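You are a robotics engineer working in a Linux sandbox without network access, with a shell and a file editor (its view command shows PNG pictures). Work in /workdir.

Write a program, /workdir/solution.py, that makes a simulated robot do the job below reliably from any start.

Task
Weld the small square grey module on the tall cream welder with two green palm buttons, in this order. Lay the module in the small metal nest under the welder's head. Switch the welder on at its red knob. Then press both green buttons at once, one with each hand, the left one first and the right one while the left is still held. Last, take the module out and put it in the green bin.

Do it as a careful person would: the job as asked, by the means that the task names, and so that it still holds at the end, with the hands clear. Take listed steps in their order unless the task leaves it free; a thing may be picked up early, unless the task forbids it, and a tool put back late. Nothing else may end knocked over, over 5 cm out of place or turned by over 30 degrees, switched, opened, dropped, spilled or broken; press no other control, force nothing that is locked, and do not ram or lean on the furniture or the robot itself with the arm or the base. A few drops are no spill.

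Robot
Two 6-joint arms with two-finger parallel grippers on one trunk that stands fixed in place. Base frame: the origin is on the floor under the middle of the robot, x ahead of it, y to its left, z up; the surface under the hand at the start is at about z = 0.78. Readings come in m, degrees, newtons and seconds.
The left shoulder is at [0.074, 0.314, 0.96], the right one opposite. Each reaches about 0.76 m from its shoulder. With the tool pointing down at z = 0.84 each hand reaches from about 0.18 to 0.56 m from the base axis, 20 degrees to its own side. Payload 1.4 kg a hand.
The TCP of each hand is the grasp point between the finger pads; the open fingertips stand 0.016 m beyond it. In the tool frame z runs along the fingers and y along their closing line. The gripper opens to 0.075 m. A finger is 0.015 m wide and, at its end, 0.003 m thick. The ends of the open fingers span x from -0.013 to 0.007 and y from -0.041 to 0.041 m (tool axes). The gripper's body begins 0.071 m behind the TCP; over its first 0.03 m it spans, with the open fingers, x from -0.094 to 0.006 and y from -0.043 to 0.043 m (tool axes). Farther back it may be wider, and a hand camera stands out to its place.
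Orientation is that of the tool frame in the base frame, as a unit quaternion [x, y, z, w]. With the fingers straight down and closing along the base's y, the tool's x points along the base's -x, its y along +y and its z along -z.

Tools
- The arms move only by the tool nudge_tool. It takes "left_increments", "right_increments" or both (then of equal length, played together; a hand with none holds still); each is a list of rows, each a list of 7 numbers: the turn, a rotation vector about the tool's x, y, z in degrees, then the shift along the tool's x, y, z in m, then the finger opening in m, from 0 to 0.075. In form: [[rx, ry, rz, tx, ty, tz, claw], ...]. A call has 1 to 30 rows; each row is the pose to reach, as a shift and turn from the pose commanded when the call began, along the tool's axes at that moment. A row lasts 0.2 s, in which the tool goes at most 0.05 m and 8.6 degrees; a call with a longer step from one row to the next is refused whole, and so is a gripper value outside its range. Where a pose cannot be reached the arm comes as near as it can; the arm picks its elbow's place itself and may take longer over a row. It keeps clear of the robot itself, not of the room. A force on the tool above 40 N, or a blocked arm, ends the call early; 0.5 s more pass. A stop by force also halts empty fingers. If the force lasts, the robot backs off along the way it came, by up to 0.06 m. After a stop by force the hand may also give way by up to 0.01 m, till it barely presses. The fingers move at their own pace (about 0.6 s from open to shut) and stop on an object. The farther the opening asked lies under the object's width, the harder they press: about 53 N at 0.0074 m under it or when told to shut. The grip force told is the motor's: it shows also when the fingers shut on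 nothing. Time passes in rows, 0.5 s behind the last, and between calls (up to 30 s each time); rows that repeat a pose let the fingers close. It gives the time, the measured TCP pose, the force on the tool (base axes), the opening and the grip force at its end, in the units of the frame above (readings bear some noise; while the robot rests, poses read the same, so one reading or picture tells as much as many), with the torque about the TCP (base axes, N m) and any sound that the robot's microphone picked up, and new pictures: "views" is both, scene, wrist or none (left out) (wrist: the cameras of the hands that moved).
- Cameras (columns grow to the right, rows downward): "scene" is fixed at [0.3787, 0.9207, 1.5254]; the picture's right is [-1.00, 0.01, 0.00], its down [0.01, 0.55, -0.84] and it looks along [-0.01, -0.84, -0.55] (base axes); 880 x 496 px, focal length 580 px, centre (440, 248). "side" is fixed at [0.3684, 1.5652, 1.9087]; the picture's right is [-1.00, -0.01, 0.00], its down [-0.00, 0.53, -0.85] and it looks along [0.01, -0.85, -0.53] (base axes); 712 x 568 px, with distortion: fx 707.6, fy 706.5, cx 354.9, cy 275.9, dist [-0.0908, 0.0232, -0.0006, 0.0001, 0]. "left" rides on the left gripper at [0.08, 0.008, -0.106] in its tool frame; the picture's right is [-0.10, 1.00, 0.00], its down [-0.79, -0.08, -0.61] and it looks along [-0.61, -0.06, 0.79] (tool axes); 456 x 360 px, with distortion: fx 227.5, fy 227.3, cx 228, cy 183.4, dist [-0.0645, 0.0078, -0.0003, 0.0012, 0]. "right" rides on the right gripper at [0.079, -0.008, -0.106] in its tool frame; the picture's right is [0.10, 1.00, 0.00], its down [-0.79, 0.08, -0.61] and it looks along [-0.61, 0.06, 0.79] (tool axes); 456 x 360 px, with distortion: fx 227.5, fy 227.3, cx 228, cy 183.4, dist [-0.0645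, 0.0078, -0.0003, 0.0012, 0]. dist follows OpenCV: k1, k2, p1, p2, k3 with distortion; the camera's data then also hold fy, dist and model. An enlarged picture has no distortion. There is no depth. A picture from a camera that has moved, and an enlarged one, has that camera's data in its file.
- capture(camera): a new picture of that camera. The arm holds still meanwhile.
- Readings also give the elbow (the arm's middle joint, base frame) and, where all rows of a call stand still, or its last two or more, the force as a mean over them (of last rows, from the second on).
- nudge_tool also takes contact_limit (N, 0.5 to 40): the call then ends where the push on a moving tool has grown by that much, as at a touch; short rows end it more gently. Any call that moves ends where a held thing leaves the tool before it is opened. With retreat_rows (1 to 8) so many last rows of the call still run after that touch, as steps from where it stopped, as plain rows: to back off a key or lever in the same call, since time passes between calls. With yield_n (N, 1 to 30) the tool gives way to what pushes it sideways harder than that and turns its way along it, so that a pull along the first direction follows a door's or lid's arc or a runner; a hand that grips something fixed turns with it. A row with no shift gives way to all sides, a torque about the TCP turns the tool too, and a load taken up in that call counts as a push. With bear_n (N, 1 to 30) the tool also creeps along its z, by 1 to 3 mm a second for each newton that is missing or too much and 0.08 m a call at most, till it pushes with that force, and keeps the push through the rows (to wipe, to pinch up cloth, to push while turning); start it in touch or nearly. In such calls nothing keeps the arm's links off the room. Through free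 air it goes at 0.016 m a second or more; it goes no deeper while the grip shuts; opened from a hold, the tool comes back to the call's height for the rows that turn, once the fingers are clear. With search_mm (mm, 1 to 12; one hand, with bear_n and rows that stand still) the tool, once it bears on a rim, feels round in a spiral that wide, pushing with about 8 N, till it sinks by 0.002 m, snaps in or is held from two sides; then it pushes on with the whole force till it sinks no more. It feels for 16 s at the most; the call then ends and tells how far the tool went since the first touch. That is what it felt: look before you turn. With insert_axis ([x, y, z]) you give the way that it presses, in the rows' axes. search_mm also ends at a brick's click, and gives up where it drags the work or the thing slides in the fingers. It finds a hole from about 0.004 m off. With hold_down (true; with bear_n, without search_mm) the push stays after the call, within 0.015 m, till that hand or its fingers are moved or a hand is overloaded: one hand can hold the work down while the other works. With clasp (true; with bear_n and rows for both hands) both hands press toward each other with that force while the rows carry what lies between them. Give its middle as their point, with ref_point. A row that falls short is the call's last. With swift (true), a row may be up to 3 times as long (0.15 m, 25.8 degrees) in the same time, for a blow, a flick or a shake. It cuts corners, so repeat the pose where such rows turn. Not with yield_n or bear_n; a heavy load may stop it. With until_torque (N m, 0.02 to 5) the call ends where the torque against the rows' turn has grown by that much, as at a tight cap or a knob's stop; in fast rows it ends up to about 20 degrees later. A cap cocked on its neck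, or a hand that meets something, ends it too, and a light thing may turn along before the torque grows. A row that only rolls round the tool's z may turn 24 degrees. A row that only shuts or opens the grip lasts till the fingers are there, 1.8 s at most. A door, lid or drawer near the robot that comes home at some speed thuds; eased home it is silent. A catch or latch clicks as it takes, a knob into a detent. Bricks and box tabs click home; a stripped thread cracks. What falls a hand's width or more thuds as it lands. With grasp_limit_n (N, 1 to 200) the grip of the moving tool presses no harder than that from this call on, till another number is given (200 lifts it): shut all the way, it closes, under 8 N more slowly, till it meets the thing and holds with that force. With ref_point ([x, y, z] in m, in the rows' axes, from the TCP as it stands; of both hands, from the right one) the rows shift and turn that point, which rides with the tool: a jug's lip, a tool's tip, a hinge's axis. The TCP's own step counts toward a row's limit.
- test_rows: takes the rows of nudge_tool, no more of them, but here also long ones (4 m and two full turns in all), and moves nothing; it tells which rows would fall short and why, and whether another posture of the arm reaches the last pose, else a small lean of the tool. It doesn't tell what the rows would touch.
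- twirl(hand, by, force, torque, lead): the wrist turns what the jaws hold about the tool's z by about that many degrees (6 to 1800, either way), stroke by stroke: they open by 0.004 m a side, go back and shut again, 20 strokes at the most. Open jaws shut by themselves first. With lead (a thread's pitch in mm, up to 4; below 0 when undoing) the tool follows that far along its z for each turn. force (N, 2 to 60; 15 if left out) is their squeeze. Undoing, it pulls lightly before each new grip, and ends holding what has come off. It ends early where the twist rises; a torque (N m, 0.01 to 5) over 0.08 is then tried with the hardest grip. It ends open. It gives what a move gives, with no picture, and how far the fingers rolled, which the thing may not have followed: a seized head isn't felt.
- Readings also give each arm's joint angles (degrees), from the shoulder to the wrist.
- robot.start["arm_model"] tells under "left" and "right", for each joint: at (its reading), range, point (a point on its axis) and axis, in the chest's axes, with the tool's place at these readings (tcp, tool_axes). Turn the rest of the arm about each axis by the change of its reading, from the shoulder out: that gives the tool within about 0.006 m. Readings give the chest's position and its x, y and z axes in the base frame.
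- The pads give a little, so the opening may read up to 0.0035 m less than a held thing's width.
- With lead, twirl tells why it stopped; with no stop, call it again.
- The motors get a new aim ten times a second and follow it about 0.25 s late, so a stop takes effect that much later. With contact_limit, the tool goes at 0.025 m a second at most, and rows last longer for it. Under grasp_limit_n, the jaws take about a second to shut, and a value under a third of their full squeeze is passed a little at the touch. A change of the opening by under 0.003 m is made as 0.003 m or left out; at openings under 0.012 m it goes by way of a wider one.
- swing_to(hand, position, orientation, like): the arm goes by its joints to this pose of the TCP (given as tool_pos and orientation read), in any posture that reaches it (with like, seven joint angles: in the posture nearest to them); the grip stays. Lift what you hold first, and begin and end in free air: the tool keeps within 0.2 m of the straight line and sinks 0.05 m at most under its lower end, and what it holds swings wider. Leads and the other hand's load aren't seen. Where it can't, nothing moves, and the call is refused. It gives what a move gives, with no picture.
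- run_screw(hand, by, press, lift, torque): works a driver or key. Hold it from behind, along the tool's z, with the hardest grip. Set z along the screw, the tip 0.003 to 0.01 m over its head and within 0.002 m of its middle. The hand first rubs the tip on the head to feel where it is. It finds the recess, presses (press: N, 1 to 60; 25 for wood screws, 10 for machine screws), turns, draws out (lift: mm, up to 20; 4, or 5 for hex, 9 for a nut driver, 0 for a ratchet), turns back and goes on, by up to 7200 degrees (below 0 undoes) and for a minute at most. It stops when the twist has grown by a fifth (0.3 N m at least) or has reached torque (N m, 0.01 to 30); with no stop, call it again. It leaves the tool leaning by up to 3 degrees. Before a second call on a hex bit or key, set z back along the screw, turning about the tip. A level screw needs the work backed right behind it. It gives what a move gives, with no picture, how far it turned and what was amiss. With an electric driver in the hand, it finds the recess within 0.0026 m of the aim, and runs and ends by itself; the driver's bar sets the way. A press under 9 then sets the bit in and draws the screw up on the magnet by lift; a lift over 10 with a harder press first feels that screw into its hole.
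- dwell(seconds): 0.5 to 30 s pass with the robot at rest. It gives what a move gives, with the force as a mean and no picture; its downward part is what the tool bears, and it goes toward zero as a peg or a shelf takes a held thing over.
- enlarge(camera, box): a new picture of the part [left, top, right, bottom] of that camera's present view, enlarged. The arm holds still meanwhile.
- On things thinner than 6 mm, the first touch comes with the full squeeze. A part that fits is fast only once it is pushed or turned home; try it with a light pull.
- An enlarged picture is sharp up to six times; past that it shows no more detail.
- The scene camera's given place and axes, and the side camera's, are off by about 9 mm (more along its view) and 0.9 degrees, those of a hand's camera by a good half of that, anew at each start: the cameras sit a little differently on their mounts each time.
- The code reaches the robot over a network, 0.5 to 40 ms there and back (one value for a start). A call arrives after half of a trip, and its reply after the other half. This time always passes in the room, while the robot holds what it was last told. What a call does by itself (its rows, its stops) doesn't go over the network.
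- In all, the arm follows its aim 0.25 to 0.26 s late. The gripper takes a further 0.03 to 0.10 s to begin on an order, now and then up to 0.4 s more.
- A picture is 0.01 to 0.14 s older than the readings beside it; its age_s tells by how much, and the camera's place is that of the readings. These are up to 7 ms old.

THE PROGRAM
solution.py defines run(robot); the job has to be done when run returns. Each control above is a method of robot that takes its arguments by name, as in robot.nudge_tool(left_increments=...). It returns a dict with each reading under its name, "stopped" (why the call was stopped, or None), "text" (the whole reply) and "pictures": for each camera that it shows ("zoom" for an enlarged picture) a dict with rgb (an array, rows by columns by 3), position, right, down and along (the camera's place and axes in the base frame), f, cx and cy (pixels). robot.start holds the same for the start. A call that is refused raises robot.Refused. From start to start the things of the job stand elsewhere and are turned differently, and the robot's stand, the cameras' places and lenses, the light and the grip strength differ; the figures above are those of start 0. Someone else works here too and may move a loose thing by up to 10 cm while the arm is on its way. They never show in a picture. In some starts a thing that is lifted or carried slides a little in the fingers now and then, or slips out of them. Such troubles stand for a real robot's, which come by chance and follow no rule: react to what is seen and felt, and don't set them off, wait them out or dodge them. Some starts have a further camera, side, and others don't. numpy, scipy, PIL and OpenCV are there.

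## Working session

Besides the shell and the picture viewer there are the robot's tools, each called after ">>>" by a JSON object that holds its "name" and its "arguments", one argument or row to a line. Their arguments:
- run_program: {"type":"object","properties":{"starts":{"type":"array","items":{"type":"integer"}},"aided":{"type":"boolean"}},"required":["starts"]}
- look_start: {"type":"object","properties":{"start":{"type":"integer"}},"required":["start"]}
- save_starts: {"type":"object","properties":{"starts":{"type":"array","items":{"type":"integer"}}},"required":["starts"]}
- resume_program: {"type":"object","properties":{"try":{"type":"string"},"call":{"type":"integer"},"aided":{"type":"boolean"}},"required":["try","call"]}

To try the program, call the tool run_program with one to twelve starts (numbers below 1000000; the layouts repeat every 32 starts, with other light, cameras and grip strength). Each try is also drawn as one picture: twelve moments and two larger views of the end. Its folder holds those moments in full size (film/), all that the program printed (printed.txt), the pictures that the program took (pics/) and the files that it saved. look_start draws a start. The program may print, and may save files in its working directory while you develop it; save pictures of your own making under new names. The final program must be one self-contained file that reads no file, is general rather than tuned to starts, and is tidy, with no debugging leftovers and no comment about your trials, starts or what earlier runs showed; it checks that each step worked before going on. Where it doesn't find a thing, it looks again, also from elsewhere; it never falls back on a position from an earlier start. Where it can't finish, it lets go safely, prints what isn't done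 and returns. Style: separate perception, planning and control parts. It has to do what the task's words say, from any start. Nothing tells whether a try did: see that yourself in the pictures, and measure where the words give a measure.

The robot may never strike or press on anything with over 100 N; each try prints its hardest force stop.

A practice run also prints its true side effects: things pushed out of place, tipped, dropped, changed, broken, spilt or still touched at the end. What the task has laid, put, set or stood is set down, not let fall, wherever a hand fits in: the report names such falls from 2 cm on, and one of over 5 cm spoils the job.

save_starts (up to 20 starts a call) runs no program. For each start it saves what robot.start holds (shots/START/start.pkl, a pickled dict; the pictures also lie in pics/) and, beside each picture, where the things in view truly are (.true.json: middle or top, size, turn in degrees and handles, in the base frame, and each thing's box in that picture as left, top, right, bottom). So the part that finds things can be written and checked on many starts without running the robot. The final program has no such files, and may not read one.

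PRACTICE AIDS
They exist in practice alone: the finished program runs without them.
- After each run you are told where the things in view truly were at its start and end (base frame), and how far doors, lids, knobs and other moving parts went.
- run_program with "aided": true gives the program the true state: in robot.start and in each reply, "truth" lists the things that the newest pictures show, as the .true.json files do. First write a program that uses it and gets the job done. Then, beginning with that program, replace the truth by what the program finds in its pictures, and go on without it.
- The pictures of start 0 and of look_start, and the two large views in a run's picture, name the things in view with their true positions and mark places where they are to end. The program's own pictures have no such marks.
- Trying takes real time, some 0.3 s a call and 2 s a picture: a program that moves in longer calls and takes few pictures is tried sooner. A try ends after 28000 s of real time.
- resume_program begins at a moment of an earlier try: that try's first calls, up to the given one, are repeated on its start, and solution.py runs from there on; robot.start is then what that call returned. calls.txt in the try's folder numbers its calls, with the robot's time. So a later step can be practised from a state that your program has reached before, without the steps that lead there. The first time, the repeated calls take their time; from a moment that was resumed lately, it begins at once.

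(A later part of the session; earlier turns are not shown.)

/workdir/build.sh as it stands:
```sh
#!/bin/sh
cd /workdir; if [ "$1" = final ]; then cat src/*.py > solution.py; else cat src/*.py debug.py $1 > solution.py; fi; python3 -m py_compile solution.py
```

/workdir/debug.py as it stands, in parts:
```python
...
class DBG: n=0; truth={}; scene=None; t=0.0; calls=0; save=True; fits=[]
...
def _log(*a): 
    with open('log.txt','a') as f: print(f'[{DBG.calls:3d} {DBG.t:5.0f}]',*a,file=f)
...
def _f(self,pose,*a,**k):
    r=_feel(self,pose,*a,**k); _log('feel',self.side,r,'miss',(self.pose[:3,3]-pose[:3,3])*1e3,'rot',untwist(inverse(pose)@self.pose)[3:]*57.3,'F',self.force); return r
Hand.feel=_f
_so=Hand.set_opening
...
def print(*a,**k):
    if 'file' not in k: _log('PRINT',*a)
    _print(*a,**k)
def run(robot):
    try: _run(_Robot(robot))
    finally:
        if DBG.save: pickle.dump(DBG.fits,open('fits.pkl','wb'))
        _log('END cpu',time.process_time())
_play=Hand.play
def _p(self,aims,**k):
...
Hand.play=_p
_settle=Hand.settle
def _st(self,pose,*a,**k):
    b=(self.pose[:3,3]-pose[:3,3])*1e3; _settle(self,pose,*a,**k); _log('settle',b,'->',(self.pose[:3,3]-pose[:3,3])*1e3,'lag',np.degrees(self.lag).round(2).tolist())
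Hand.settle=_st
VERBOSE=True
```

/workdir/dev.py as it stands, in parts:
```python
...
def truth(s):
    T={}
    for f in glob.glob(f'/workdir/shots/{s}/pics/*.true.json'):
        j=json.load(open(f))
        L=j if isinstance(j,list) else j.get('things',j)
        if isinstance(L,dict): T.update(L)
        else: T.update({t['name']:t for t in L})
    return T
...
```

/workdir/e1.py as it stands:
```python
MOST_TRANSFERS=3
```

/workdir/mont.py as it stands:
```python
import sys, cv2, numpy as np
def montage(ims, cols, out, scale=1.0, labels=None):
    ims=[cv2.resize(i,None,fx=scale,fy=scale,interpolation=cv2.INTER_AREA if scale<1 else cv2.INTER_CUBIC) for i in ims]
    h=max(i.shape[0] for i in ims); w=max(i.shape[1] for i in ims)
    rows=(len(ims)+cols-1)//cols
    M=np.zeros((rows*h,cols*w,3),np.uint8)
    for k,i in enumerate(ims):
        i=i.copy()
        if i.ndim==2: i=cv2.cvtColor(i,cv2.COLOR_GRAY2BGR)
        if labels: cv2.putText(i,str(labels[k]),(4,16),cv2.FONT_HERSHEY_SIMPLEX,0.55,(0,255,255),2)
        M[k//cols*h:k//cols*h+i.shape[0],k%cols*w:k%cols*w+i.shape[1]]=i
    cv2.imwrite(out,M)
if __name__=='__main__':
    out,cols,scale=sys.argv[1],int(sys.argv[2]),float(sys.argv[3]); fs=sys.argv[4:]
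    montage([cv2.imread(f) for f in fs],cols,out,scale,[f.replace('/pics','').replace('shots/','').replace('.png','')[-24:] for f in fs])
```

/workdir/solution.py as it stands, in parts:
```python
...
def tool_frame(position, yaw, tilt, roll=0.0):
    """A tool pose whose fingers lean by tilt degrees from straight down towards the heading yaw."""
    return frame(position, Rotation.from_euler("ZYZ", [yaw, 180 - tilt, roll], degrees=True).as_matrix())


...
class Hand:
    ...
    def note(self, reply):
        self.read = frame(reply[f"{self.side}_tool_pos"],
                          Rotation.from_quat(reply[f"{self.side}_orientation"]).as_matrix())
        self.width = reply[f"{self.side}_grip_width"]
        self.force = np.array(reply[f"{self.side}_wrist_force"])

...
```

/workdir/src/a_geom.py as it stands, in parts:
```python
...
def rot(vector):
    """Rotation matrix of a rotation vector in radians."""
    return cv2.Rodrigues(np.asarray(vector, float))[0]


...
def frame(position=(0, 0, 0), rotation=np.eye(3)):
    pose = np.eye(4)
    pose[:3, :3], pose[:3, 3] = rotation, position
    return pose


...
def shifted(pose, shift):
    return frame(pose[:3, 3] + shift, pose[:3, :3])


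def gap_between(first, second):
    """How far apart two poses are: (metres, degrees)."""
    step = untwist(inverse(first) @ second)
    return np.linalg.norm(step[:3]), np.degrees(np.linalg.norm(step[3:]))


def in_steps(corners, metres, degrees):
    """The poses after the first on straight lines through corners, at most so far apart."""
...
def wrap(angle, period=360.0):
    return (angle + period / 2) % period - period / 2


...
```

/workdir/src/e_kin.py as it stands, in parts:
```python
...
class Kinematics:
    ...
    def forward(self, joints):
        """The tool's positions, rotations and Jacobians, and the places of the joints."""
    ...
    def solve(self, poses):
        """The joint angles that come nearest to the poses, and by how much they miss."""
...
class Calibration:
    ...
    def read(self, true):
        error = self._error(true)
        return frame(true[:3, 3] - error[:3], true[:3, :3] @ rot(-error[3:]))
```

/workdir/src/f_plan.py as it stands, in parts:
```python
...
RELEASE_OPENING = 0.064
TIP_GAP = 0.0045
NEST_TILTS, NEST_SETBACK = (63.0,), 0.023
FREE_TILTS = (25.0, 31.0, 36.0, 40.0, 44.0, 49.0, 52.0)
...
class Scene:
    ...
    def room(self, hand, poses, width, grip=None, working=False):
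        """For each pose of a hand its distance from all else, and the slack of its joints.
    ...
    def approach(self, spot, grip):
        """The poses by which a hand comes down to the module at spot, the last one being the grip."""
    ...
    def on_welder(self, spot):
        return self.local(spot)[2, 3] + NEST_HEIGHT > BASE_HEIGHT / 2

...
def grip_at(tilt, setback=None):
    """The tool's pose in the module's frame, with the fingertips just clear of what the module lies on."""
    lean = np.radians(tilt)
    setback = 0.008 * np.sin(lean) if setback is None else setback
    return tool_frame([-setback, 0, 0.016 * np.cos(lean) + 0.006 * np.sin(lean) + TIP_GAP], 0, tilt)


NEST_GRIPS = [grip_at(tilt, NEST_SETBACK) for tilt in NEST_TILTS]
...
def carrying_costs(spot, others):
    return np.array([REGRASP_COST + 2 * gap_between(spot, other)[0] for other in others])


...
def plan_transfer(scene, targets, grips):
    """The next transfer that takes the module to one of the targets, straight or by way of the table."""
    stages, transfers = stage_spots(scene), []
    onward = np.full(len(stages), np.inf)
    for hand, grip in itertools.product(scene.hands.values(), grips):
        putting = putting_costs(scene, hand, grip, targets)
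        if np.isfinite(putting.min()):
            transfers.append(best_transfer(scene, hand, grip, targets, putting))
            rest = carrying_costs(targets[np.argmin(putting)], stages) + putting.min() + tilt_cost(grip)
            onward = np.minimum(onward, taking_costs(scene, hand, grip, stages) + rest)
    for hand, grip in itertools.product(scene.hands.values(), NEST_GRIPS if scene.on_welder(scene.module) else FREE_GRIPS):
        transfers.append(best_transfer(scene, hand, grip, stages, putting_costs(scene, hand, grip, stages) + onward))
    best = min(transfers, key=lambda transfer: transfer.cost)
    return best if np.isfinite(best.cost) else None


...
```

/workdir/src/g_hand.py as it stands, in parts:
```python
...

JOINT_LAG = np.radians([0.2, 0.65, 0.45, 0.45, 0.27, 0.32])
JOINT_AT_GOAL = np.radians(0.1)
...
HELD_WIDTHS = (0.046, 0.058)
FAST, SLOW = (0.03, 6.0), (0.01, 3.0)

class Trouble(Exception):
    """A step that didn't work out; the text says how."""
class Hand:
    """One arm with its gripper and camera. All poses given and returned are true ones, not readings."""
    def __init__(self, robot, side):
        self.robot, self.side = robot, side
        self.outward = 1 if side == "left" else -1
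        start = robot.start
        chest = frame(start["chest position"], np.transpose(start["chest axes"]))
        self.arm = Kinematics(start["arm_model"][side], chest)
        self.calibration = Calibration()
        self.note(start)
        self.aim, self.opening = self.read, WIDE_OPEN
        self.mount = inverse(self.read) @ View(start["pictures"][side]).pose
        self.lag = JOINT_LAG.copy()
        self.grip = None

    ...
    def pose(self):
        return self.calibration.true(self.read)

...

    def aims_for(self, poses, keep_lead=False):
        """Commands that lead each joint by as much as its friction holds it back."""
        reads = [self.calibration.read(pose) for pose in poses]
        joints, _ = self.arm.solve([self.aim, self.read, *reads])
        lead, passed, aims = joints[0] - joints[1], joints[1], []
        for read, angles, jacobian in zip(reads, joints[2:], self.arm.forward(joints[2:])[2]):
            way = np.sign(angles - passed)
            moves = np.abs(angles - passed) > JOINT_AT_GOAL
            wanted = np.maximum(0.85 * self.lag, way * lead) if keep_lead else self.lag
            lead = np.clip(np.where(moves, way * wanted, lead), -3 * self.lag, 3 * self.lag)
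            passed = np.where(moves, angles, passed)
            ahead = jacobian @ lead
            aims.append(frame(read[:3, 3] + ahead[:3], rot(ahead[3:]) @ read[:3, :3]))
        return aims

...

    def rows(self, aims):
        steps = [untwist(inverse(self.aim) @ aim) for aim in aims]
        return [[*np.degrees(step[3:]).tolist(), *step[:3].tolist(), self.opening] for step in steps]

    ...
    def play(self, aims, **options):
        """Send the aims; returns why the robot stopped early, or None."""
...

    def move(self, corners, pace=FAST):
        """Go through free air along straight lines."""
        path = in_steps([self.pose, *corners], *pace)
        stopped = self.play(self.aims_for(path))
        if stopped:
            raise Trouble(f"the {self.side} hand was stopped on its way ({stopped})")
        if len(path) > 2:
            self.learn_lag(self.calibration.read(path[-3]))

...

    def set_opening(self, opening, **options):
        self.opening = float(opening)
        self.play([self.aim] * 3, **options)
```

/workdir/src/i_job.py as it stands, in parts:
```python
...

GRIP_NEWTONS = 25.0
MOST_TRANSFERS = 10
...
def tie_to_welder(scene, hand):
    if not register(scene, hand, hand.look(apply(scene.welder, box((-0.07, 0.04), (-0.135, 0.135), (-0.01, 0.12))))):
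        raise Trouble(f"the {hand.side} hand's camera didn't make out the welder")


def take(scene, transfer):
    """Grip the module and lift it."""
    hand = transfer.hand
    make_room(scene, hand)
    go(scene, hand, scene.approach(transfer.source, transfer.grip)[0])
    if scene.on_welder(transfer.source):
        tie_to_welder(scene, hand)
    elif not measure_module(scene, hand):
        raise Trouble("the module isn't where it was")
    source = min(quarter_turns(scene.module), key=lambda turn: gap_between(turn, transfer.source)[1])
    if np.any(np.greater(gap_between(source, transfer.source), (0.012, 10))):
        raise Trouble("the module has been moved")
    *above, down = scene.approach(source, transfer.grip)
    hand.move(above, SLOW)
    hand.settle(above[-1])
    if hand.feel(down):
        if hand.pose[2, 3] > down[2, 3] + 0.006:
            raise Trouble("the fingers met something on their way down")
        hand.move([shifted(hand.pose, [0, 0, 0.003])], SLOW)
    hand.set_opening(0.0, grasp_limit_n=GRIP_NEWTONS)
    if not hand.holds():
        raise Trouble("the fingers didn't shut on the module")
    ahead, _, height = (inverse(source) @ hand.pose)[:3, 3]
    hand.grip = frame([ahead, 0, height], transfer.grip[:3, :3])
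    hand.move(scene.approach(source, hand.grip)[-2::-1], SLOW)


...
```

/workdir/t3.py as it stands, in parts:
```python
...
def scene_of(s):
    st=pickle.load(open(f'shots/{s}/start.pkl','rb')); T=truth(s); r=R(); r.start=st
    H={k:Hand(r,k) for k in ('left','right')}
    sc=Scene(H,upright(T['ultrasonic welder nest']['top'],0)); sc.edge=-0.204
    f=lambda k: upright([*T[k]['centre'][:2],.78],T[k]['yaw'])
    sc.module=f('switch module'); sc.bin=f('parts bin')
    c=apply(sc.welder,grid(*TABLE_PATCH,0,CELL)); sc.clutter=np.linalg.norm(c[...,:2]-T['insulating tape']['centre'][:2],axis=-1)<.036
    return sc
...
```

```bash
cd /workdir && grep -v 'set_opening' runs/015_start0/log.txt | cut -c1-230 | sed 's/  */ /g' | head -44
```

```text
[ 1 1] move left aim+ [-31. 0.9 85.6] read+ [-30.5 -1.3 79.1] aim-read [-0.5 2.2 6.5] qlead [-0.28, -0.67, -0.66, 0.36, -0.02, -0.52] dq [-3.2 -7. -8.1 15.4 -0. -3.1] F [ 0.2 -0.2 -1.1]
[ 2 2] move right aim+ [-30. -0. 85.3] read+ [-31. -0.3 79.5] aim-read [1. 0.3 5.8] qlead [0.1, -0.74, -0.5, 0.25, 0.11, 0.1] dq [-0.1 -9.3 -5.3 14.9 -0.1 -0.1] F [-0.5 0. -2.6]
[ 3 4] move right aim+ [-68.8 -97.2 31. ] read+ [-66.5 -96.2 35.7] aim-read [-1.3 -0.7 1.1] qlead [-0.26, -0.65, 0.36, -0.19, -0.13, -0.52] dq [-22.2 -23.9 17.4 -7.5 -6.2 -21.5] F [ 2.4 -0.5 2.3]
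[ 4 6] move left aim+ [ 101.6 -183.1 -17.7] read+ [ 102.6 -178.5 -11.7] aim-read [-1.5 -2.4 0.5] qlead [0.33, -1.08, 1.18, -0.79, 0.08, 0.45] dq [ 31.2 -9.2 13.5 -13.2 -3.7 31.2] F [3.3 2. 1.4]
[ 7 7] f0 calibrate_camera sup 0.94 n 279 [-1.5 -5.5 3.2 -0.2 0.3 -0. ]
[ 8 10] move left aim+ [ 19.1 -198.5 70.3] read+ [ 17.9 -201. 69.5] aim-read [-0.4 0.3 1.3] qlead [0.02, -0.5, 0.35, -0.34, 0.12, 0.07] dq [ 34.4 -20.2 11.1 -19.6 2.2 14.5] F [-0.3 0.9 -1.2]
[ 10 11] f1 fit_welder sup 0.82 n 195 [16.6 8.1 17.3 -0.7 -2.7 1.4]
[ 13 12] f2 fit_welder sup 0.85 n 570 [ 0. -0.2 0.4 0.1 -0.1 -0.2]
[ 14 15] move left aim+ [-95.6 209.8 -20.3] read+ [-95.7 209.1 -19. ] aim-read [-0.2 1.2 -0. ] qlead [-0.1, 0.39, -0.35, 0.32, 0.2, -0.22] dq [-42. -2. -0.1 23.7 -4.9 -20.6] F [-2.3 -3.1 -4.5]
[ 15 17] move right aim+ [ 82.2 199.2 -47.6] read+ [ 79.6 198. -43.6] aim-read [ 1.3 0.4 -2.9] qlead [0.11, 0.7, -0.23, -0.08, 0.28, 0.26] dq [ 39. 20.9 -12.7 -3.6 8.6 37.9] F [-6.9 -3.8 -3.5]
[ 18 18] f3 calibrate_camera sup 0.80 n 286 [-8.6 2.5 9.1 -0. 0.3 -0.1]
[ 19 20] move right aim+ [ 22. 202. 69.9] read+ [ 20.4 200.1 66.8] aim-read [2.8 2.2 0.1] qlead [0.17, 0.58, -0.61, -0.28, 0.54, -0.41] dq [ 28.3 2.8 -13. -15.6 11.9 3.9] F [-0.5 -1.8 -1.4]
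[ 21 21] f4 fit_welder sup 0.82 n 200 [-12.6 15.2 11. 5.3 0.6 -2.6]
[ 24 23] f5 fit_welder sup 0.87 n 576 [ 0.3 0.1 0.5 -0. -0. 0.1]
[ 25 26] move right aim+ [-118.3 -395.5 -20.2] read+ [-115.5 -393. -22.1] aim-read [ 0.1 -0.8 1.8] qlead [-0.35, 0.21, -0.59, 0.51, -0.37, -0.34] dq [-70. -26.5 27.8 20.6 -23.7 -39.3] F [-3.2 3.5 -1.9]
[ 26 28] move left aim+ [ 125.9 -104.1 -28.7] read+ [ 121.6 -102.2 -29.6] aim-read [ 4.1 -0.7 0.9] qlead [0.23, 0.52, -0.53, -0.42, 0.33, 0.21] dq [ 24.6 8.2 3.4 -27.7 7.5 23.5] F [-6.1 0.1 -3. ]
[ 28 29] f6 fit_welder sup 0.75 n 190 [ 1. 3.9 -2.3 0. 0.3 0.4]
[ 28 29] f7 fit_module sup 0.92 n 99 at [-41. 227.1 -43.2] 14.2 tilt 0.4 err [2. 0.1 1.8] -0.8 true [-43. 227. -45.] 15.0 tilt 0
[ 29 32] move left aim+ [-104.8 -143.7 -1.6] read+ [ -98.3 -144.6 2.2] aim-read [-2.6 0.8 -3.4] qlead [0.29, -0.28, 0.88, -0.25, 0.26, 0.2] dq [ 33.8 -11.1 8.5 5.3 11.5 18.6] F [ 2.7 -3.1 1.9]
[ 31 34] f8 fit_welder sup 0.80 n 150 [-1.8 -5.8 0.5 -1. 0.1 -0.4]
[ 31 34] f9 fit_bin sup 0.88 n 126 at [ -79.6 -295.4 -45.1] 10.7 tilt 0.4 err [ 1.4 -1.4 -0.1] 0.7 true [ -81. -294. -45.] 10.0 tilt 0
[ 32 38] move left aim+ [188.9 173.3 -95.6] read+ [186.4 172.3 -97.8] aim-read [ 0.5 2.2 -0.7] qlead [-0.35, 0.34, -0.4, 0.3, -0.25, -0.29] dq [-38. 34.8 -13.4 -24.4 -12.7 -20.6] F [-6.9 -0.7 -0.2]
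[ 35 39] f10 fit_welder sup 0.84 n 225 [ 0.4 2.7 -1.2 0.3 -0.3 -0.1]
[ 35 39] f11 fit_module sup 0.93 n 501 at [-42.7 227.2 -43.4] 15.1 tilt 0.4 err [0.3 0.2 1.6] 0.1 true [-43. 227. -45.] 15.0 tilt 0
[ 35 39] PLAN left tilt 25 yaw -75 -> [-133. 120. -45.] 0 cost 3.0 edge -0.21799999999999997 room 44.5 24.0
[ 36 44] move left aim+ [ 48.6 6.3 -38.3] read+ [ 49.5 7.6 -35.3] aim-read [-0.8 0.8 -4.2] qlead [-0.14, 0.79, -0.5, 0.46, -0.11, -0.43] dq [ -5.3 29.7 -43.7 41.8 -28.1 -80.1] F [-9.5 -2.7 -0.8]
[ 39 45] f12 fit_welder sup 0.17 n 124 [-2.3 0.6 -3.2 0.3 0.2 -0.3]
[ 39 45] f13 fit_module sup 0.92 n 570 at [-43.4 233.6 -48.8] 14.5 tilt 3.8 err [-0.4 6.6 -3.8] -0.5 true [-43. 227. -45.] 15.0 tilt 0
[ 40 46] move left aim+ [-0.8 6.8 -4.4] read+ [-1.3 5.5 -5.4] aim-read [-0.4 2. -3.4] qlead [-0.29, 0.61, -0.32, 0.26, -0.17, -0.63] dq [-0.6 0.9 -0.4 0.5 0.1 -1.4] F [-7.4 -2. -1.1]
[ 40 46] settle [-0.1 -0.3 0.9] -> [-0.1 -0.3 0.9] lag [0.24, 0.57, 0.48, 0.44, 0.26, 0.3]
[ 41 48] feel left aim+ [ -1.7 -0. -40.1] read+ [ -0.1 1.4 -37.2] aim-read [-2. 0.6 -6.3] qlead [-0.14, 0.94, -0.29, 0.32, -0.12, -0.44] dq [-0.2 2. 5.1 -7.4 -0.1 -0.2] F [2.4 0.2 1.4]
[ 41 48] feel left False miss [-0.2 1.1 -0.3] rot [-0.4 -0.1 -0.1] F [2.4 0.2 1.4]
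[ 42 51] opening left 0.0 -> 0.0515
[ 43 52] move left aim+ [ 3.5 1.5 47.7] read+ [-2.6 0.1 32.3] aim-read [ 4.5 1.8 10.3] qlead [-0.03, -0.53, -1.38, 0.82, 0.28, -0.2] dq [-0. -2. -3.9 6.6 0.1 0.1] F [ 0.1 -0.9 -3.1]
[ 44 56] move left aim+ [ -94.7 -117.5 -5. ] read+ [ -92.4 -114.4 6. ] aim-read [ 2.3 -1.2 -0.8] qlead [0.26, 0.82, -1.1, 0.72, 0.48, 0.38] dq [ 21.7 -30.3 50.7 -43.1 34.7 94.1] F [-5.5 1.7 0.6]
[ 45 57] move left aim+ [-0.6 -3.7 0. ] read+ [ 0.3 -2.6 0.5] aim-read [ 1.3 -2.3 -1.2] qlead [0.36, 0.7, -0.79, 0.46, 0.28, 0.31] dq [ 0.4 0.1 -0.3 0.3 0.3 0.7] F [-2.1 1.6 1.1]
[ 46 60] STOPPED stopped in row 9 (left hand): the force on the tool changed by as much as was asked; the commanded pose now lies on the row's line, as far along as the tool got
[ 46 60] feel left aim+ [ -2.5 0.5 -51.3] read+ [ -0.1 -1.8 -27.4] aim-read [-1.8 -0.1 0.3] qlead [0.22, -0.05, -0.19, 0.77, 0.4, 0.21] dq [ 0.2 3.4 2.6 -6.1 -0.1 0.1] F [ 2. -0.4 0. ]
[ 46 60] feel left True miss [-1.8 -0.5 19.9] rot [ 0.1 0.1 -0. ] F [ 2. -0.4 0. ]
[ 47 61] opening left 0.064 -> 0.0643
[ 48 62] move left aim+ [ 3.6 -1. 41.3] read+ [-0.9 0.5 33.1] aim-read [ 4. -2.1 8.8] qlead [0.26, -0.78, -0.86, 0.63, 0.32, 0.23] dq [-0. -4.1 -3.1 7.5 0. -0. ] F [-3.4 1.1 -2.8]
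[ 49 64] opening left 0.075 -> 0.075
[ 50 65] move left aim+ [-52.6 3. 27. ] read+ [-47.8 2.9 31.9] aim-read [-0.9 -1.7 3.5] qlead [0.35, -0.84, 0.21, 0.1, -0.0, -0.34] dq [ 1. -16.8 14.7 -3.9 -2. -4.4] F [ 5.6 -0.6 -1. ]
[ 53 66] f14 fit_welder sup 0.67 n 92 [-0.8 -2.8 0.8 -0.4 -0.1 -0.3]
```

```bash
cd /workdir/runs/015_start0 && python3 ../../mont.py ../../tmp/m.png 1 1.0 f016_fit_welder.jpg f017_fit_module.jpg f019_fit_module.jpg
```

```text
(no output)
```

View /workdir/tmp/m.png

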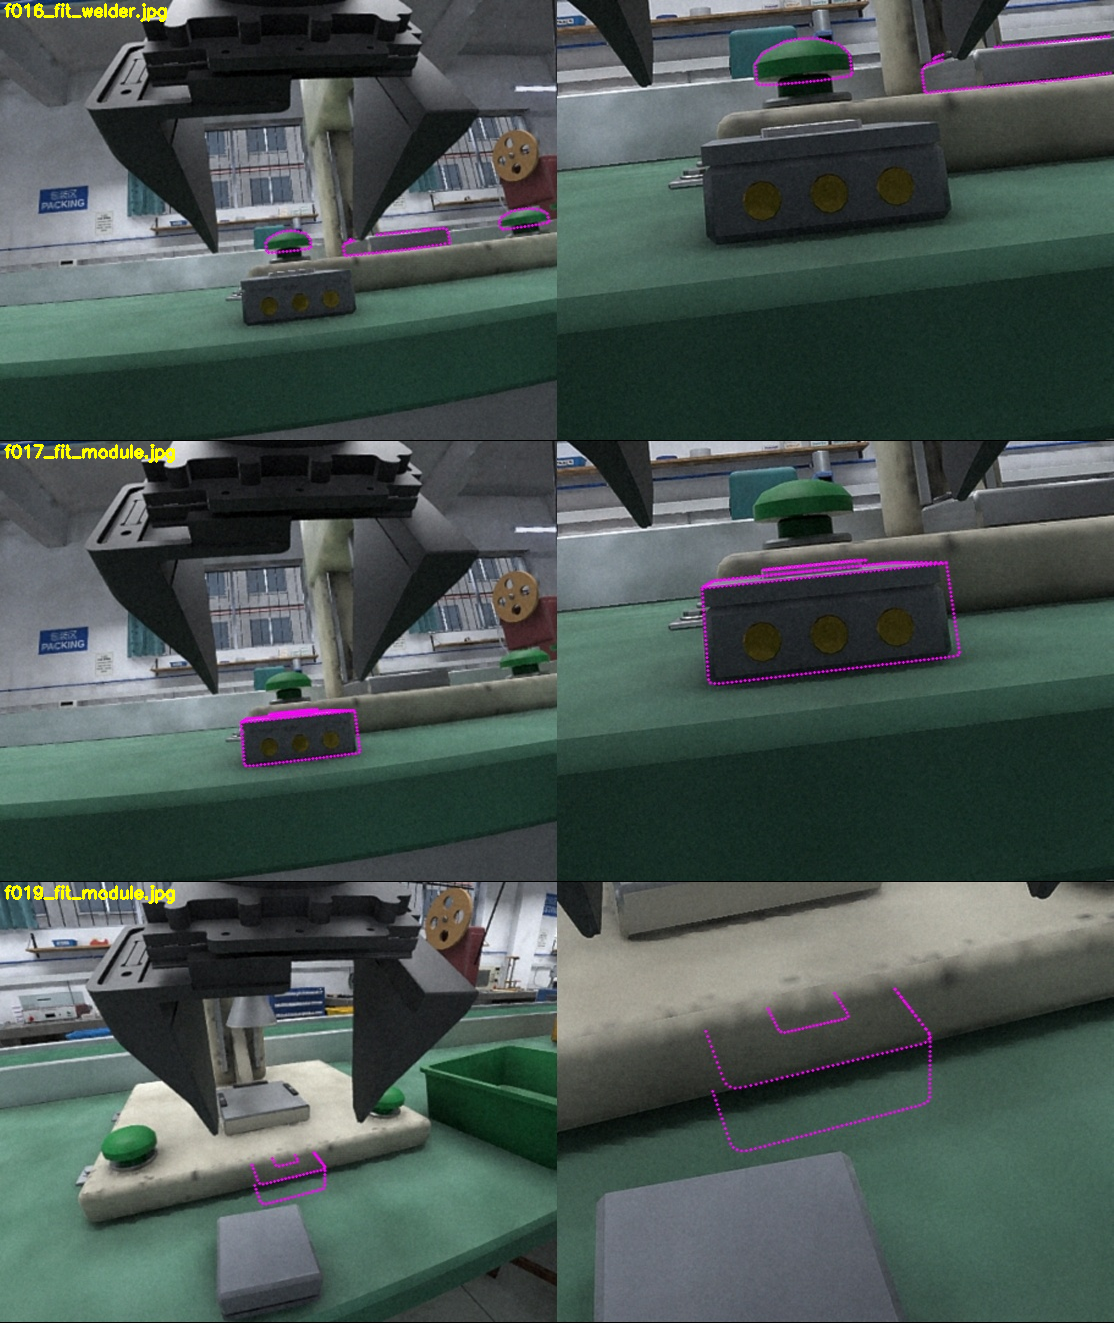

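```bash
cd /workdir/runs/014_start0 && python3 ../../mont.py ../../tmp/m.png 1 1.0 f028_fit_welder.jpg f031_fit_welder.jpg f030_fit_module.jpg
```

```text
(no output)
```

View /workdir/tmp/m.png

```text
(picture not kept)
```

```bash
cd /workdir && cat > t6.py <<'E'
from t3 import *
import builtins
sc=scene_of(3); h=sc.hands['left']
for gap in (0.0045,0.007):
  for tilt in (61,63,65,67,69):
    out=[]
    for sb in (0.011,0.014,0.017,0.02,0.023):
        g=shifted(grip_at(tilt,sb),[0,0,gap-TIP_GAP])
        out.append(f'{1e3*sc.room(h,sc.approach(sc.welder,g),0.064,None,True)[0].min():.1f}')
    print(gap,tilt,out)
E
python3 t6.py
```

```text
0.0045 61 ['0.0', '0.9', '2.7', '3.1', '5.2']
0.0045 63 ['1.5', '1.9', '3.0', '5.7', '8.6']
0.0045 65 ['1.0', '3.4', '6.3', '9.3', '12.3']
0.0045 67 ['4.2', '7.2', '9.6', '9.6', '9.6']
0.0045 69 ['3.8', '3.8', '3.8', '3.8', '3.8']
0.007 61 ['0.0', '0.9', '3.9', '5.4', '6.8']
0.007 63 ['1.5', '4.4', '5.0', '6.9', '9.4']
0.007 65 ['3.5', '4.8', '7.2', '9.9', '12.3']
0.007 67 ['4.8', '7.5', '9.5', '11.2', '12.1']
0.007 69 ['6.3', '6.3', '6.3', '6.3', '6.3']
```

```bash
cd /workdir && python3 - <<'E'
def sub(f,a,b):
    s=open(f).read(); assert s.count(a)==1,(f,a,s.count(a)); open(f,'w').write(s.replace(a,b))
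s=open('src/g_hand.py').read()
a=s.index('    def aims_for('); b=s.index('    def rows(')
s=s[:a]+'''    def led(self, reads, leads):
        """The commands that run ahead of these readings by these joint angles."""
        ahead = (self.arm.forward(self.arm.solve(reads)[0])[2] @ np.array(leads)[..., None])[..., 0]
        return [frame(read[:3, 3] + step[:3], rot(step[3:]) @ read[:3, :3]) for read, step in zip(reads, ahead)]

    def aims_for(self, poses):
        """Commands that lead each joint by as much as its friction holds it back, and where each last turned round."""
        reads = [self.calibration.read(pose) for pose in poses]
        aim, passed, *path = self.arm.solve([self.aim, self.read, *reads])[0]
        leads, turned = [np.clip(aim - passed, -3 * JOINT_LAG, 3 * JOINT_LAG)], passed
        for angles in path:
            moves = np.abs(angles - passed) > JOINT_AT_GOAL
            leads.append(np.where(moves, np.sign(angles - passed) * JOINT_LAG, leads[-1]))
            turned = np.where(leads[-1] * leads[-2] < 0, passed, turned)
            passed = np.where(moves, angles, passed)
        return self.led(reads, leads[1:]), leads[-1], turned

    def anchor(self, lead, turned):
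        """Commands count from the last one, so after a free move take that to be where the friction says it is."""
        (aim, now), miss = self.arm.solve([self.aim, self.read])
        if miss.max() < 0.001:
            dragged = np.sign(lead) * (now - turned) > JOINT_AT_GOAL
            self.aim = self.led([self.read], [np.where(dragged, lead, np.clip(aim - now, -JOINT_LAG, JOINT_LAG))])[0]

'''+s[b:]
a=s.index('    def move('); b=s.index('    def set_opening(')
s=s[:a]+'''    def travel(self, path, **options):
        aims, lead, turned = self.aims_for(path)
        stopped = self.play(aims, **options)
        if not stopped:
            self.anchor(lead, turned)
        return stopped

    def move(self, corners, pace=FAST):
        """Go through free air along straight lines, easing into the end."""
        path = [self.pose, *in_steps([self.pose, *corners], *pace)]
        stopped = self.travel(path[1:-1] + in_steps(path[-2:], *SLOW))
        if stopped:
            raise Trouble(f"the {self.side} hand was stopped on its way ({stopped})")

    def settle(self, pose, metres=0.0015, degrees=0.8):
        """Correct the command till the readings say that the hand is at pose."""
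        for _ in range(3):
            if np.any(np.greater(gap_between(self.pose, pose), (metres, degrees))):
                self.move([pose], CREEP)

    def feel(self, pose, newtons=7.0):
        """Go slowly towards pose till something is touched; tells whether that happened."""
        return self.travel(in_steps([self.pose, pose], *CREEP), contact_limit=newtons) is not None

'''+s[b:]
s=s.replace('        self.lag = JOINT_LAG.copy()\n','').replace('FAST, SLOW = (0.03, 6.0), (0.01, 3.0)','FAST, SLOW, CREEP = (0.03, 6.0), (0.01, 3.0), (0.003, 1.0)')
s=s.replace('[0.2, 0.65, 0.45, 0.45, 0.27, 0.32]','[0.22, 0.5, 0.45, 0.4, 0.27, 0.3]')
open('src/g_hand.py','w').write(s)
sub('src/f_plan.py','NEST_TILTS, NEST_SETBACK = (63.0,), 0.023','NEST_TILTS, NEST_SETBACK = (66.5,), 0.016')
sub('src/f_plan.py','TIP_GAP = 0.0045','TIP_GAP = 0.005')
sub('src/f_plan.py','rest = carrying_costs(targets[np.argmin(putting)], stages) +','rest = 1.5 * carrying_costs(targets[np.argmin(putting)], stages) +')
sub('src/i_job.py','GRIP_NEWTONS = 25.0','GRIP_NEWTONS = 45.0')
sub('src/i_job.py','''    if scene.on_welder(transfer.source):
        tie_to_welder(scene, hand)''','''    if scene.on_welder(transfer.source) or transfer.grip is NEST_GRIPS[0]:
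        tie_to_welder(scene, hand)''')
sub('debug.py',",'lag',np.degrees(self.lag).round(2).tolist())",")")
sub('debug.py',"""'F',self.force); return r
Hand.feel""","""'F',self.force,_where(self)); return r
def _where(h):
    if not DBG.truth: return ''
    h.robot.capture(camera=h.side); T=DBG.truth['switch module']
    return f"TRUE {(np.r_[T['centre'][:2],T['foot_top_z'][0]]-DBG.nest)*1e3} yaw {wrap(T['yaw'],90):.0f} tilt {T['tilt']}"
Hand.feel""")
s=open('debug.py').read()
a=s.index('_play=Hand.play'); b=s.index('_settle=')
s=s[:a]+'''_travel=Hand.travel
DBG.moves=[]
def _p(self,path,**k):
    a0,r0=self.aim,self.read; aims,lead,turned=self.aims_for(path); r=_travel(self,path,**k)
    if not r:
        q,_=self.arm.solve([aims[-1],self.read,r0,a0,self.calibration.read(path[-1])]); d=np.degrees
        DBG.moves.append(dict(side=self.side,who=sys._getframe(2).f_code.co_name,n=len(path),lead0=d(q[3]-q[2]),want=d(lead),got=d(q[0]-q[1]),dq=d(q[1]-q[2]),last=d(q[4]-turned),held=self.grip is not None,miss=(self.pose[:3,3]-path[-1][:3,3])*1e3,dist=gap_between(r0,self.read)[0]))
        if VERBOSE: _log('  ',sys._getframe(2).f_code.co_name,self.side,'read+',(self.read[:3,3]-r0[:3,3])*1e3,'miss',DBG.moves[-1]['miss'],'qmiss',d(q[1]-q[4]).round(2).tolist())
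    return r
Hand.travel=_p
'''+s[b:]
s=s.replace("        if DBG.save:","        pickle.dump(DBG.moves,open('moves.pkl','wb'))\n        if DBG.save:")
open('debug.py','w').write(s)
E
echo "MOST_TRANSFERS=4" > e1.py; ./build.sh e1.py
cat > lg.sh <<'E'
#!/bin/sh
# lg.sh run [pattern]
grep -hE "${2:-.}" /workdir/runs/$1*/log.txt | sed 's/  */ /g; s/\[ /[/g; s/the force on the tool changed.*//' | cut -c1-${3:-200}
E
chmod +x lg.sh
```

```text
(no output)
```

>>> {"name": "run_program", "arguments": {
  "starts": [3],
  "aided": true
}}

```text
start 3: the program ran to its end; ended at 120 s after 93 calls; force stops 0; side effects: body is still touched; picture: runs/016_start3/film.png
truly, at the start (base frame, m): switch module middle [0.519, 0.21, 0.79], turned 82.0 degrees; ultrasonic welder nest top [0.64, 0.05, 0.825], turned -90.0 degrees; ultrasonic welder power switch middle [0.589, 0.05, 1.07], turned to -0.0 degrees (shut 0.0, open 90.0); ultrasonic welder left palm button middle [0.59, 0.165, 0.822], slid to -0.0 (shut 0.0, open 0.004); ultrasonic welder right palm button middle [0.59, -0.065, 0.822], slid to -0.0 (shut 0.0, open 0.004); parts bin middle [0.588, -0.254, 0.81], turned 127.0 degrees; insulating tape middle [0.54, 0.301, 0.789], turned 0.0 degrees; ultrasonic welder tool middle [0.64, 0.05, 0.91], slid to -0.0 (shut 0.0, open 0.012); ultrasonic welder ram middle [0.64, 0.05, 1.008], slid to -0.0 (shut 0.0, open 0.06); cross screwdriver middle [0.6, -0.68, 0.795], turned 15.0 degrees
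truly, at the end (base frame, m): switch module middle [0.317, 0.402, 0.972], turned 90.0 degrees; ultrasonic welder nest top [0.64, 0.05, 0.825], turned -90.0 degrees; ultrasonic welder power switch middle [0.589, 0.05, 1.07], turned to -0.0 degrees (shut 0.0, open 90.0); ultrasonic welder left palm button middle [0.59, 0.165, 0.822], slid to -0.0 (shut 0.0, open 0.004); ultrasonic welder right palm button middle [0.59, -0.065, 0.822], slid to -0.0 (shut 0.0, open 0.004); parts bin middle [0.588, -0.254, 0.81], turned 127.0 degrees; insulating tape middle [0.54, 0.301, 0.789], turned 0.0 degrees
truly, parts that move: ultrasonic welder power switch turns from 0 (shut) to 90 (open) degrees: -0 at the start, -0 to -0 on the way, -0 at the end; ultrasonic welder left palm button slides from 0 (shut) to 4 (open) mm: -0 at the start, -0 to -0 on the way, -0 at the end; ultrasonic welder right palm button slides from 0 (shut) to 4 (open) mm: -0 at the start, -0 to -0 on the way, -0 at the end; ultrasonic welder tool slides from 0 (shut) to 12 (open) mm: -0 at the start, -0 to -0 on the way, -0 at the end; ultrasonic welder ram slides from 0 (shut) to 60 (open) mm: -0 at the start, -0 to -0 on the way, -0 at the end
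Trying again: the fingers met something on their way down.
Done: lay the module in the nest.
Done: switch the welder on.
Done: press both green buttons.
Trying again: the module didn't come to stand where it should.
Stopped: the module didn't come to stand where it should. Not done: put the module in the green bin.
```

```bash
cd /workdir && ./lg.sh 016 | sed -n '/PLAN/,$p' | grep -vE 'opening|STOPPED| (rest|visit) '
```

```text
[35 41] PLAN left tilt 67 yaw -8 -> [0. 0. 0.] 0 cost 2.7 edge -0.21799999999999997 room 15.9 8.200000000000001
[36 44] go left read+ [37.1 -0.1 -41.9] miss [-0.8 0.8 -1.1] qmiss [-0.13, -0.15, -0.16, 0.9, -0.12, -0.04]
[39 45] f12 fit_welder sup 0.67 n 338 [4.7 0.6 -8.8 -0. 1. 0.8]
[40 46] take left read+ [3.6 -3.7 -6.2] miss [0.2 -1.2 -0.8] qmiss [0.14, 0.41, 0.17, -0.96, -0.01, 0.1]
[40 46] settle [0.2 -1.2 -0.8] -> [0.2 -1.2 -0.8]
[41 49] _f left read+ [1.9 2.6 -32.4] miss [2.1 1.3 2.7] qmiss [-0.18, -0.54, -0.44, 1.06, 0.02, -0.31]
[42 49] feel left False miss [2.1 1.3 2.7] rot [-0.2 0.1 0.2] F [-1.8 0.3 2.8] TRUE [-121. 160. -45.] yaw -8 tilt 0
[44 52] take left read+ [-4.7 -2.8 30.6] miss [-4.5 -0.8 -5.3] qmiss [0.16, 0.34, 0.57, -0.12, -0.07, 0.27]
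[45 55] go left read+ [43.1 -158.8 34.7] miss [2.5 1.2 2.4] qmiss [-0.24, -0.06, 0.18, -1.01, -0.07, -0.5]
[48 56] f13 fit_welder sup 0.76 n 563 [5.6 2.3 0.7 1.3 -0.5 0.1]
[49 58] set_down left read+ [86.8 -1.1 0.6] miss [-0.2 -0.6 3.3] qmiss [0.23, -0.18, -0.56, 0.96, 0.74, 0.15]
[51 60] feel left True miss [-1.7 1. 21.9] rot [-0.2 0.9 0.5] F [-0.6 -0.3 0.3] TRUE [2. 1. 7.] yaw 0 tilt 1
[53 64] set_down left read+ [-84.2 0.2 15.9] miss [0.6 0.5 0. ] qmiss [-0.31, -0.12, 0.01, 0.14, -0.92, -0.36]
[58 69] f14 fit_welder sup 0.77 n 362 [-3.6 -5.4 5.5 -2.3 1.3 0. ]
[58 69] f15 fit_module sup 0.97 n 466 at [3.1 -0.9 0.4] 0.8 tilt 0.1 err [1.1 -0.9 0.4] -0.2 true [2. 0. 0.] 1.0 tilt 0
[58 69] PLAN left tilt 67 yaw 1 -> [0. 0. 0.] 0 cost 4.3 edge -0.21799999999999997 room 5.1000000000000005 8.200000000000001
[59 73] go left read+ [-25.5 -85.3 -86.5] miss [0.3 -0.7 1.1] qmiss [-0.15, -0.23, 0.15, -0.15, -0.74, -0.13]
[62 74] f16 fit_welder sup 0.72 n 537 [-0.9 -2.8 0.6 0.1 -0.1 -0.2]
[63 76] take left read+ [83.7 0.3 0.6] miss [0.4 0.9 1.1] qmiss [0.21, 0.09, -0.0, -0.41, 1.23, -0.06]
[64 77] settle left read+ [1. -1.3 -0.4] miss [1.4 -0.4 0.7] qmiss [-0.08, 0.18, -0.59, 0.43, -0.26, -0.29]
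[65 78] settle left read+ [-1.5 1.3 -2.4] miss [-0.1 0.9 -1.7] qmiss [-0.14, 0.04, 0.3, -0.3, -0.21, 0.3]
[66 79] settle left read+ [-1.9 -1.2 -1. ] miss [-2. -0.3 -2.7] qmiss [0.11, 0.03, 0.34, 0.02, -0.0, 0.0]
[66 79] settle [0.4 0.9 1.1] -> [-2. -0.3 -2.7]
[68 80] feel left True miss [-0.2 -1.1 13.8] rot [-0. -0.3 -0. ] F [-6.8 4. 0.8] TRUE [2. 0. 0.] yaw 1 tilt 0
[68 80] PRINT Trying again: the fingers met something on their way down.
[70 82] let_go left read+ [-1.1 1.1 10.6] miss [-1.1 1.1 -5.4] qmiss [-0.02, 0.44, 0.08, 0.08, 0.03, -0.12]
[74 88] f17 fit_welder sup 0.77 n 408 [0.2 -0.2 -0.2 -0.1 0.1 0. ]
[74 88] f18 fit_module sup 0.97 n 473 at [3. -0.7 0.6] 0.8 tilt 0.0 err [1. -0.7 0.6] -0.2 true [2. 0. 0.] 1.0 tilt 0
[74 88] PRINT Done: lay the module in the nest.
[74 88] PRINT Done: switch the welder on.
[74 88] PRINT Done: press both green buttons.
[74 88] PLAN left tilt 67 yaw 1 -> [-133. -120. -45.] 0 cost 4.4 edge -0.21799999999999997 room 5.2 24.0
[75 95] go left read+ [-30. -82.1 -91.3] miss [1.9 0.2 -0.3] qmiss [-0.33, 0.14, -0.17, -0.16, -0.81, -0.21]
[78 96] f19 fit_welder sup 0.73 n 588 [0.1 -0.2 0.3 -0.1 0. -0.1]
[79 99] take left read+ [81. 2.6 2.9] miss [-1.8 1.6 2.6] qmiss [0.04, -0.71, 0.84, -0.25, 0.35, 0.0]
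[80 100] settle left read+ [2.8 -1.9 -2.6] miss [1. -0.3 0. ] qmiss [0.07, 0.28, -0.41, 0.02, 0.37, 0.02]
[80 100] settle [-1.8 1.6 2.6] -> [1. -0.3 0. ]
[81 102] _f left read+ [-1.9 0. -16.8] miss [-0.9 -0.3 -0.8] qmiss [0.07, 0.02, -0.14, 0.5, 0.03, 0.11]
[82 102] feel left False miss [-0.9 -0.3 -0.8] rot [-0.1 0.3 0.1] F [-4.3 2.6 2.8] TRUE [2. 0. 0.] yaw 1 tilt 0
[84 106] take left read+ [-86.9 1. 6.8] miss [-2.2 2.3 -9.2] qmiss [-0.31, 0.64, 0.72, -0.62, -0.98, -0.28]
[85 108] go left read+ [-46.7 -123.8 -9.1] miss [2.8 -3.8 6.7] qmiss [0.0, -0.15, -1.33, 1.06, -0.16, -0.13]
[86 109] set_down left read+ [-3.9 4.3 -7.1] miss [-1.1 0.5 -0.4] qmiss [0.11, -0.14, 0.74, -0.98, 0.23, -0.07]
[88 110] feel left True miss [-2.3 3.7 39.3] rot [-0.5 0.3 0.7] F [-1. 1.5 0.5] TRUE [-135. -118. -21.] yaw 2 tilt 0
[88 110] PRINT Trying again: the module didn't come to stand where it should.
[89 112] go left read+ [52.8 117.1 30.8] miss [-1.2 3.1 -2.9] qmiss [-0.1, 0.11, -0.18, 1.13, 0.39, 0.2]
[90 114] set_down left read+ [86.4 -3.3 11.4] miss [0.5 -1.4 8.5] qmiss [0.22, -0.81, 0.12, -0.16, 0.47, -0.13]
[92 116] feel left True miss [0.7 -1.8 33.8] rot [0.6 -0.7 -0.2] F [2.9 -1.8 -0.7] TRUE [4. -5. 21.] yaw 2 tilt 1
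[92 116] PRINT Stopped: the module didn't come to stand where it should. Not done: put the module in the green bin.
[93 120] go left read+ [-322.5 348.4 134.2] miss [0.6 0.8 -4.3] qmiss [-0.6, 0.72, 0.27, -0.33, -0.99, -0.8]
[93 120] END cpu 13.479423479
```

```bash
cd /workdir && cat > e2.py <<'E'
def run(robot):
    import pickle
    out=[]
    for side,pos,tilt in (('left',[.5,.1,.95],66),('right',[.45,-.3,.95],30)):
        H=Hand(robot,side); H.move([shifted(H.pose,[-.03,0,.08])])
        P=tool_frame(pos,0,tilt)
        r=robot.swing_to(hand=side,position=pos,orientation=Rotation.from_matrix(P[:3,:3]).as_quat().tolist()); H.note(r); H.aim=P
        q0=H.arm.solve([P])[0][0]
        def fk(q):
            p,R,_,_=H.arm.forward(q[None]); return frame(p[0],R[0])
        seq=list(np.r_[np.arange(0,2.01,.5),np.arange(1.8,-1.01,-.2),np.arange(-.8,1.61,.2),-1.5,1.5,-1.5,-1.5,-1.5])
        for d in seq:
            A=fk(q0+np.radians(d))
            r=robot.nudge_tool(**{side+'_increments':H.rows([A])}); H.aim=A; H.note(r)
            out.append((side,d,np.array(r[side+'_joint angles'])[H.arm.used]-np.degrees(q0),np.degrees(H.arm.solve([H.read])[0][0]-q0),H.force,r['t']))
        H.move([tool_frame([.33,.4*H.outward,1.0],0,15)])
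    pickle.dump(out,open('id.pkl','wb'))
E
cat src/*.py e2.py > solution.py
```

```text
(no output)
```

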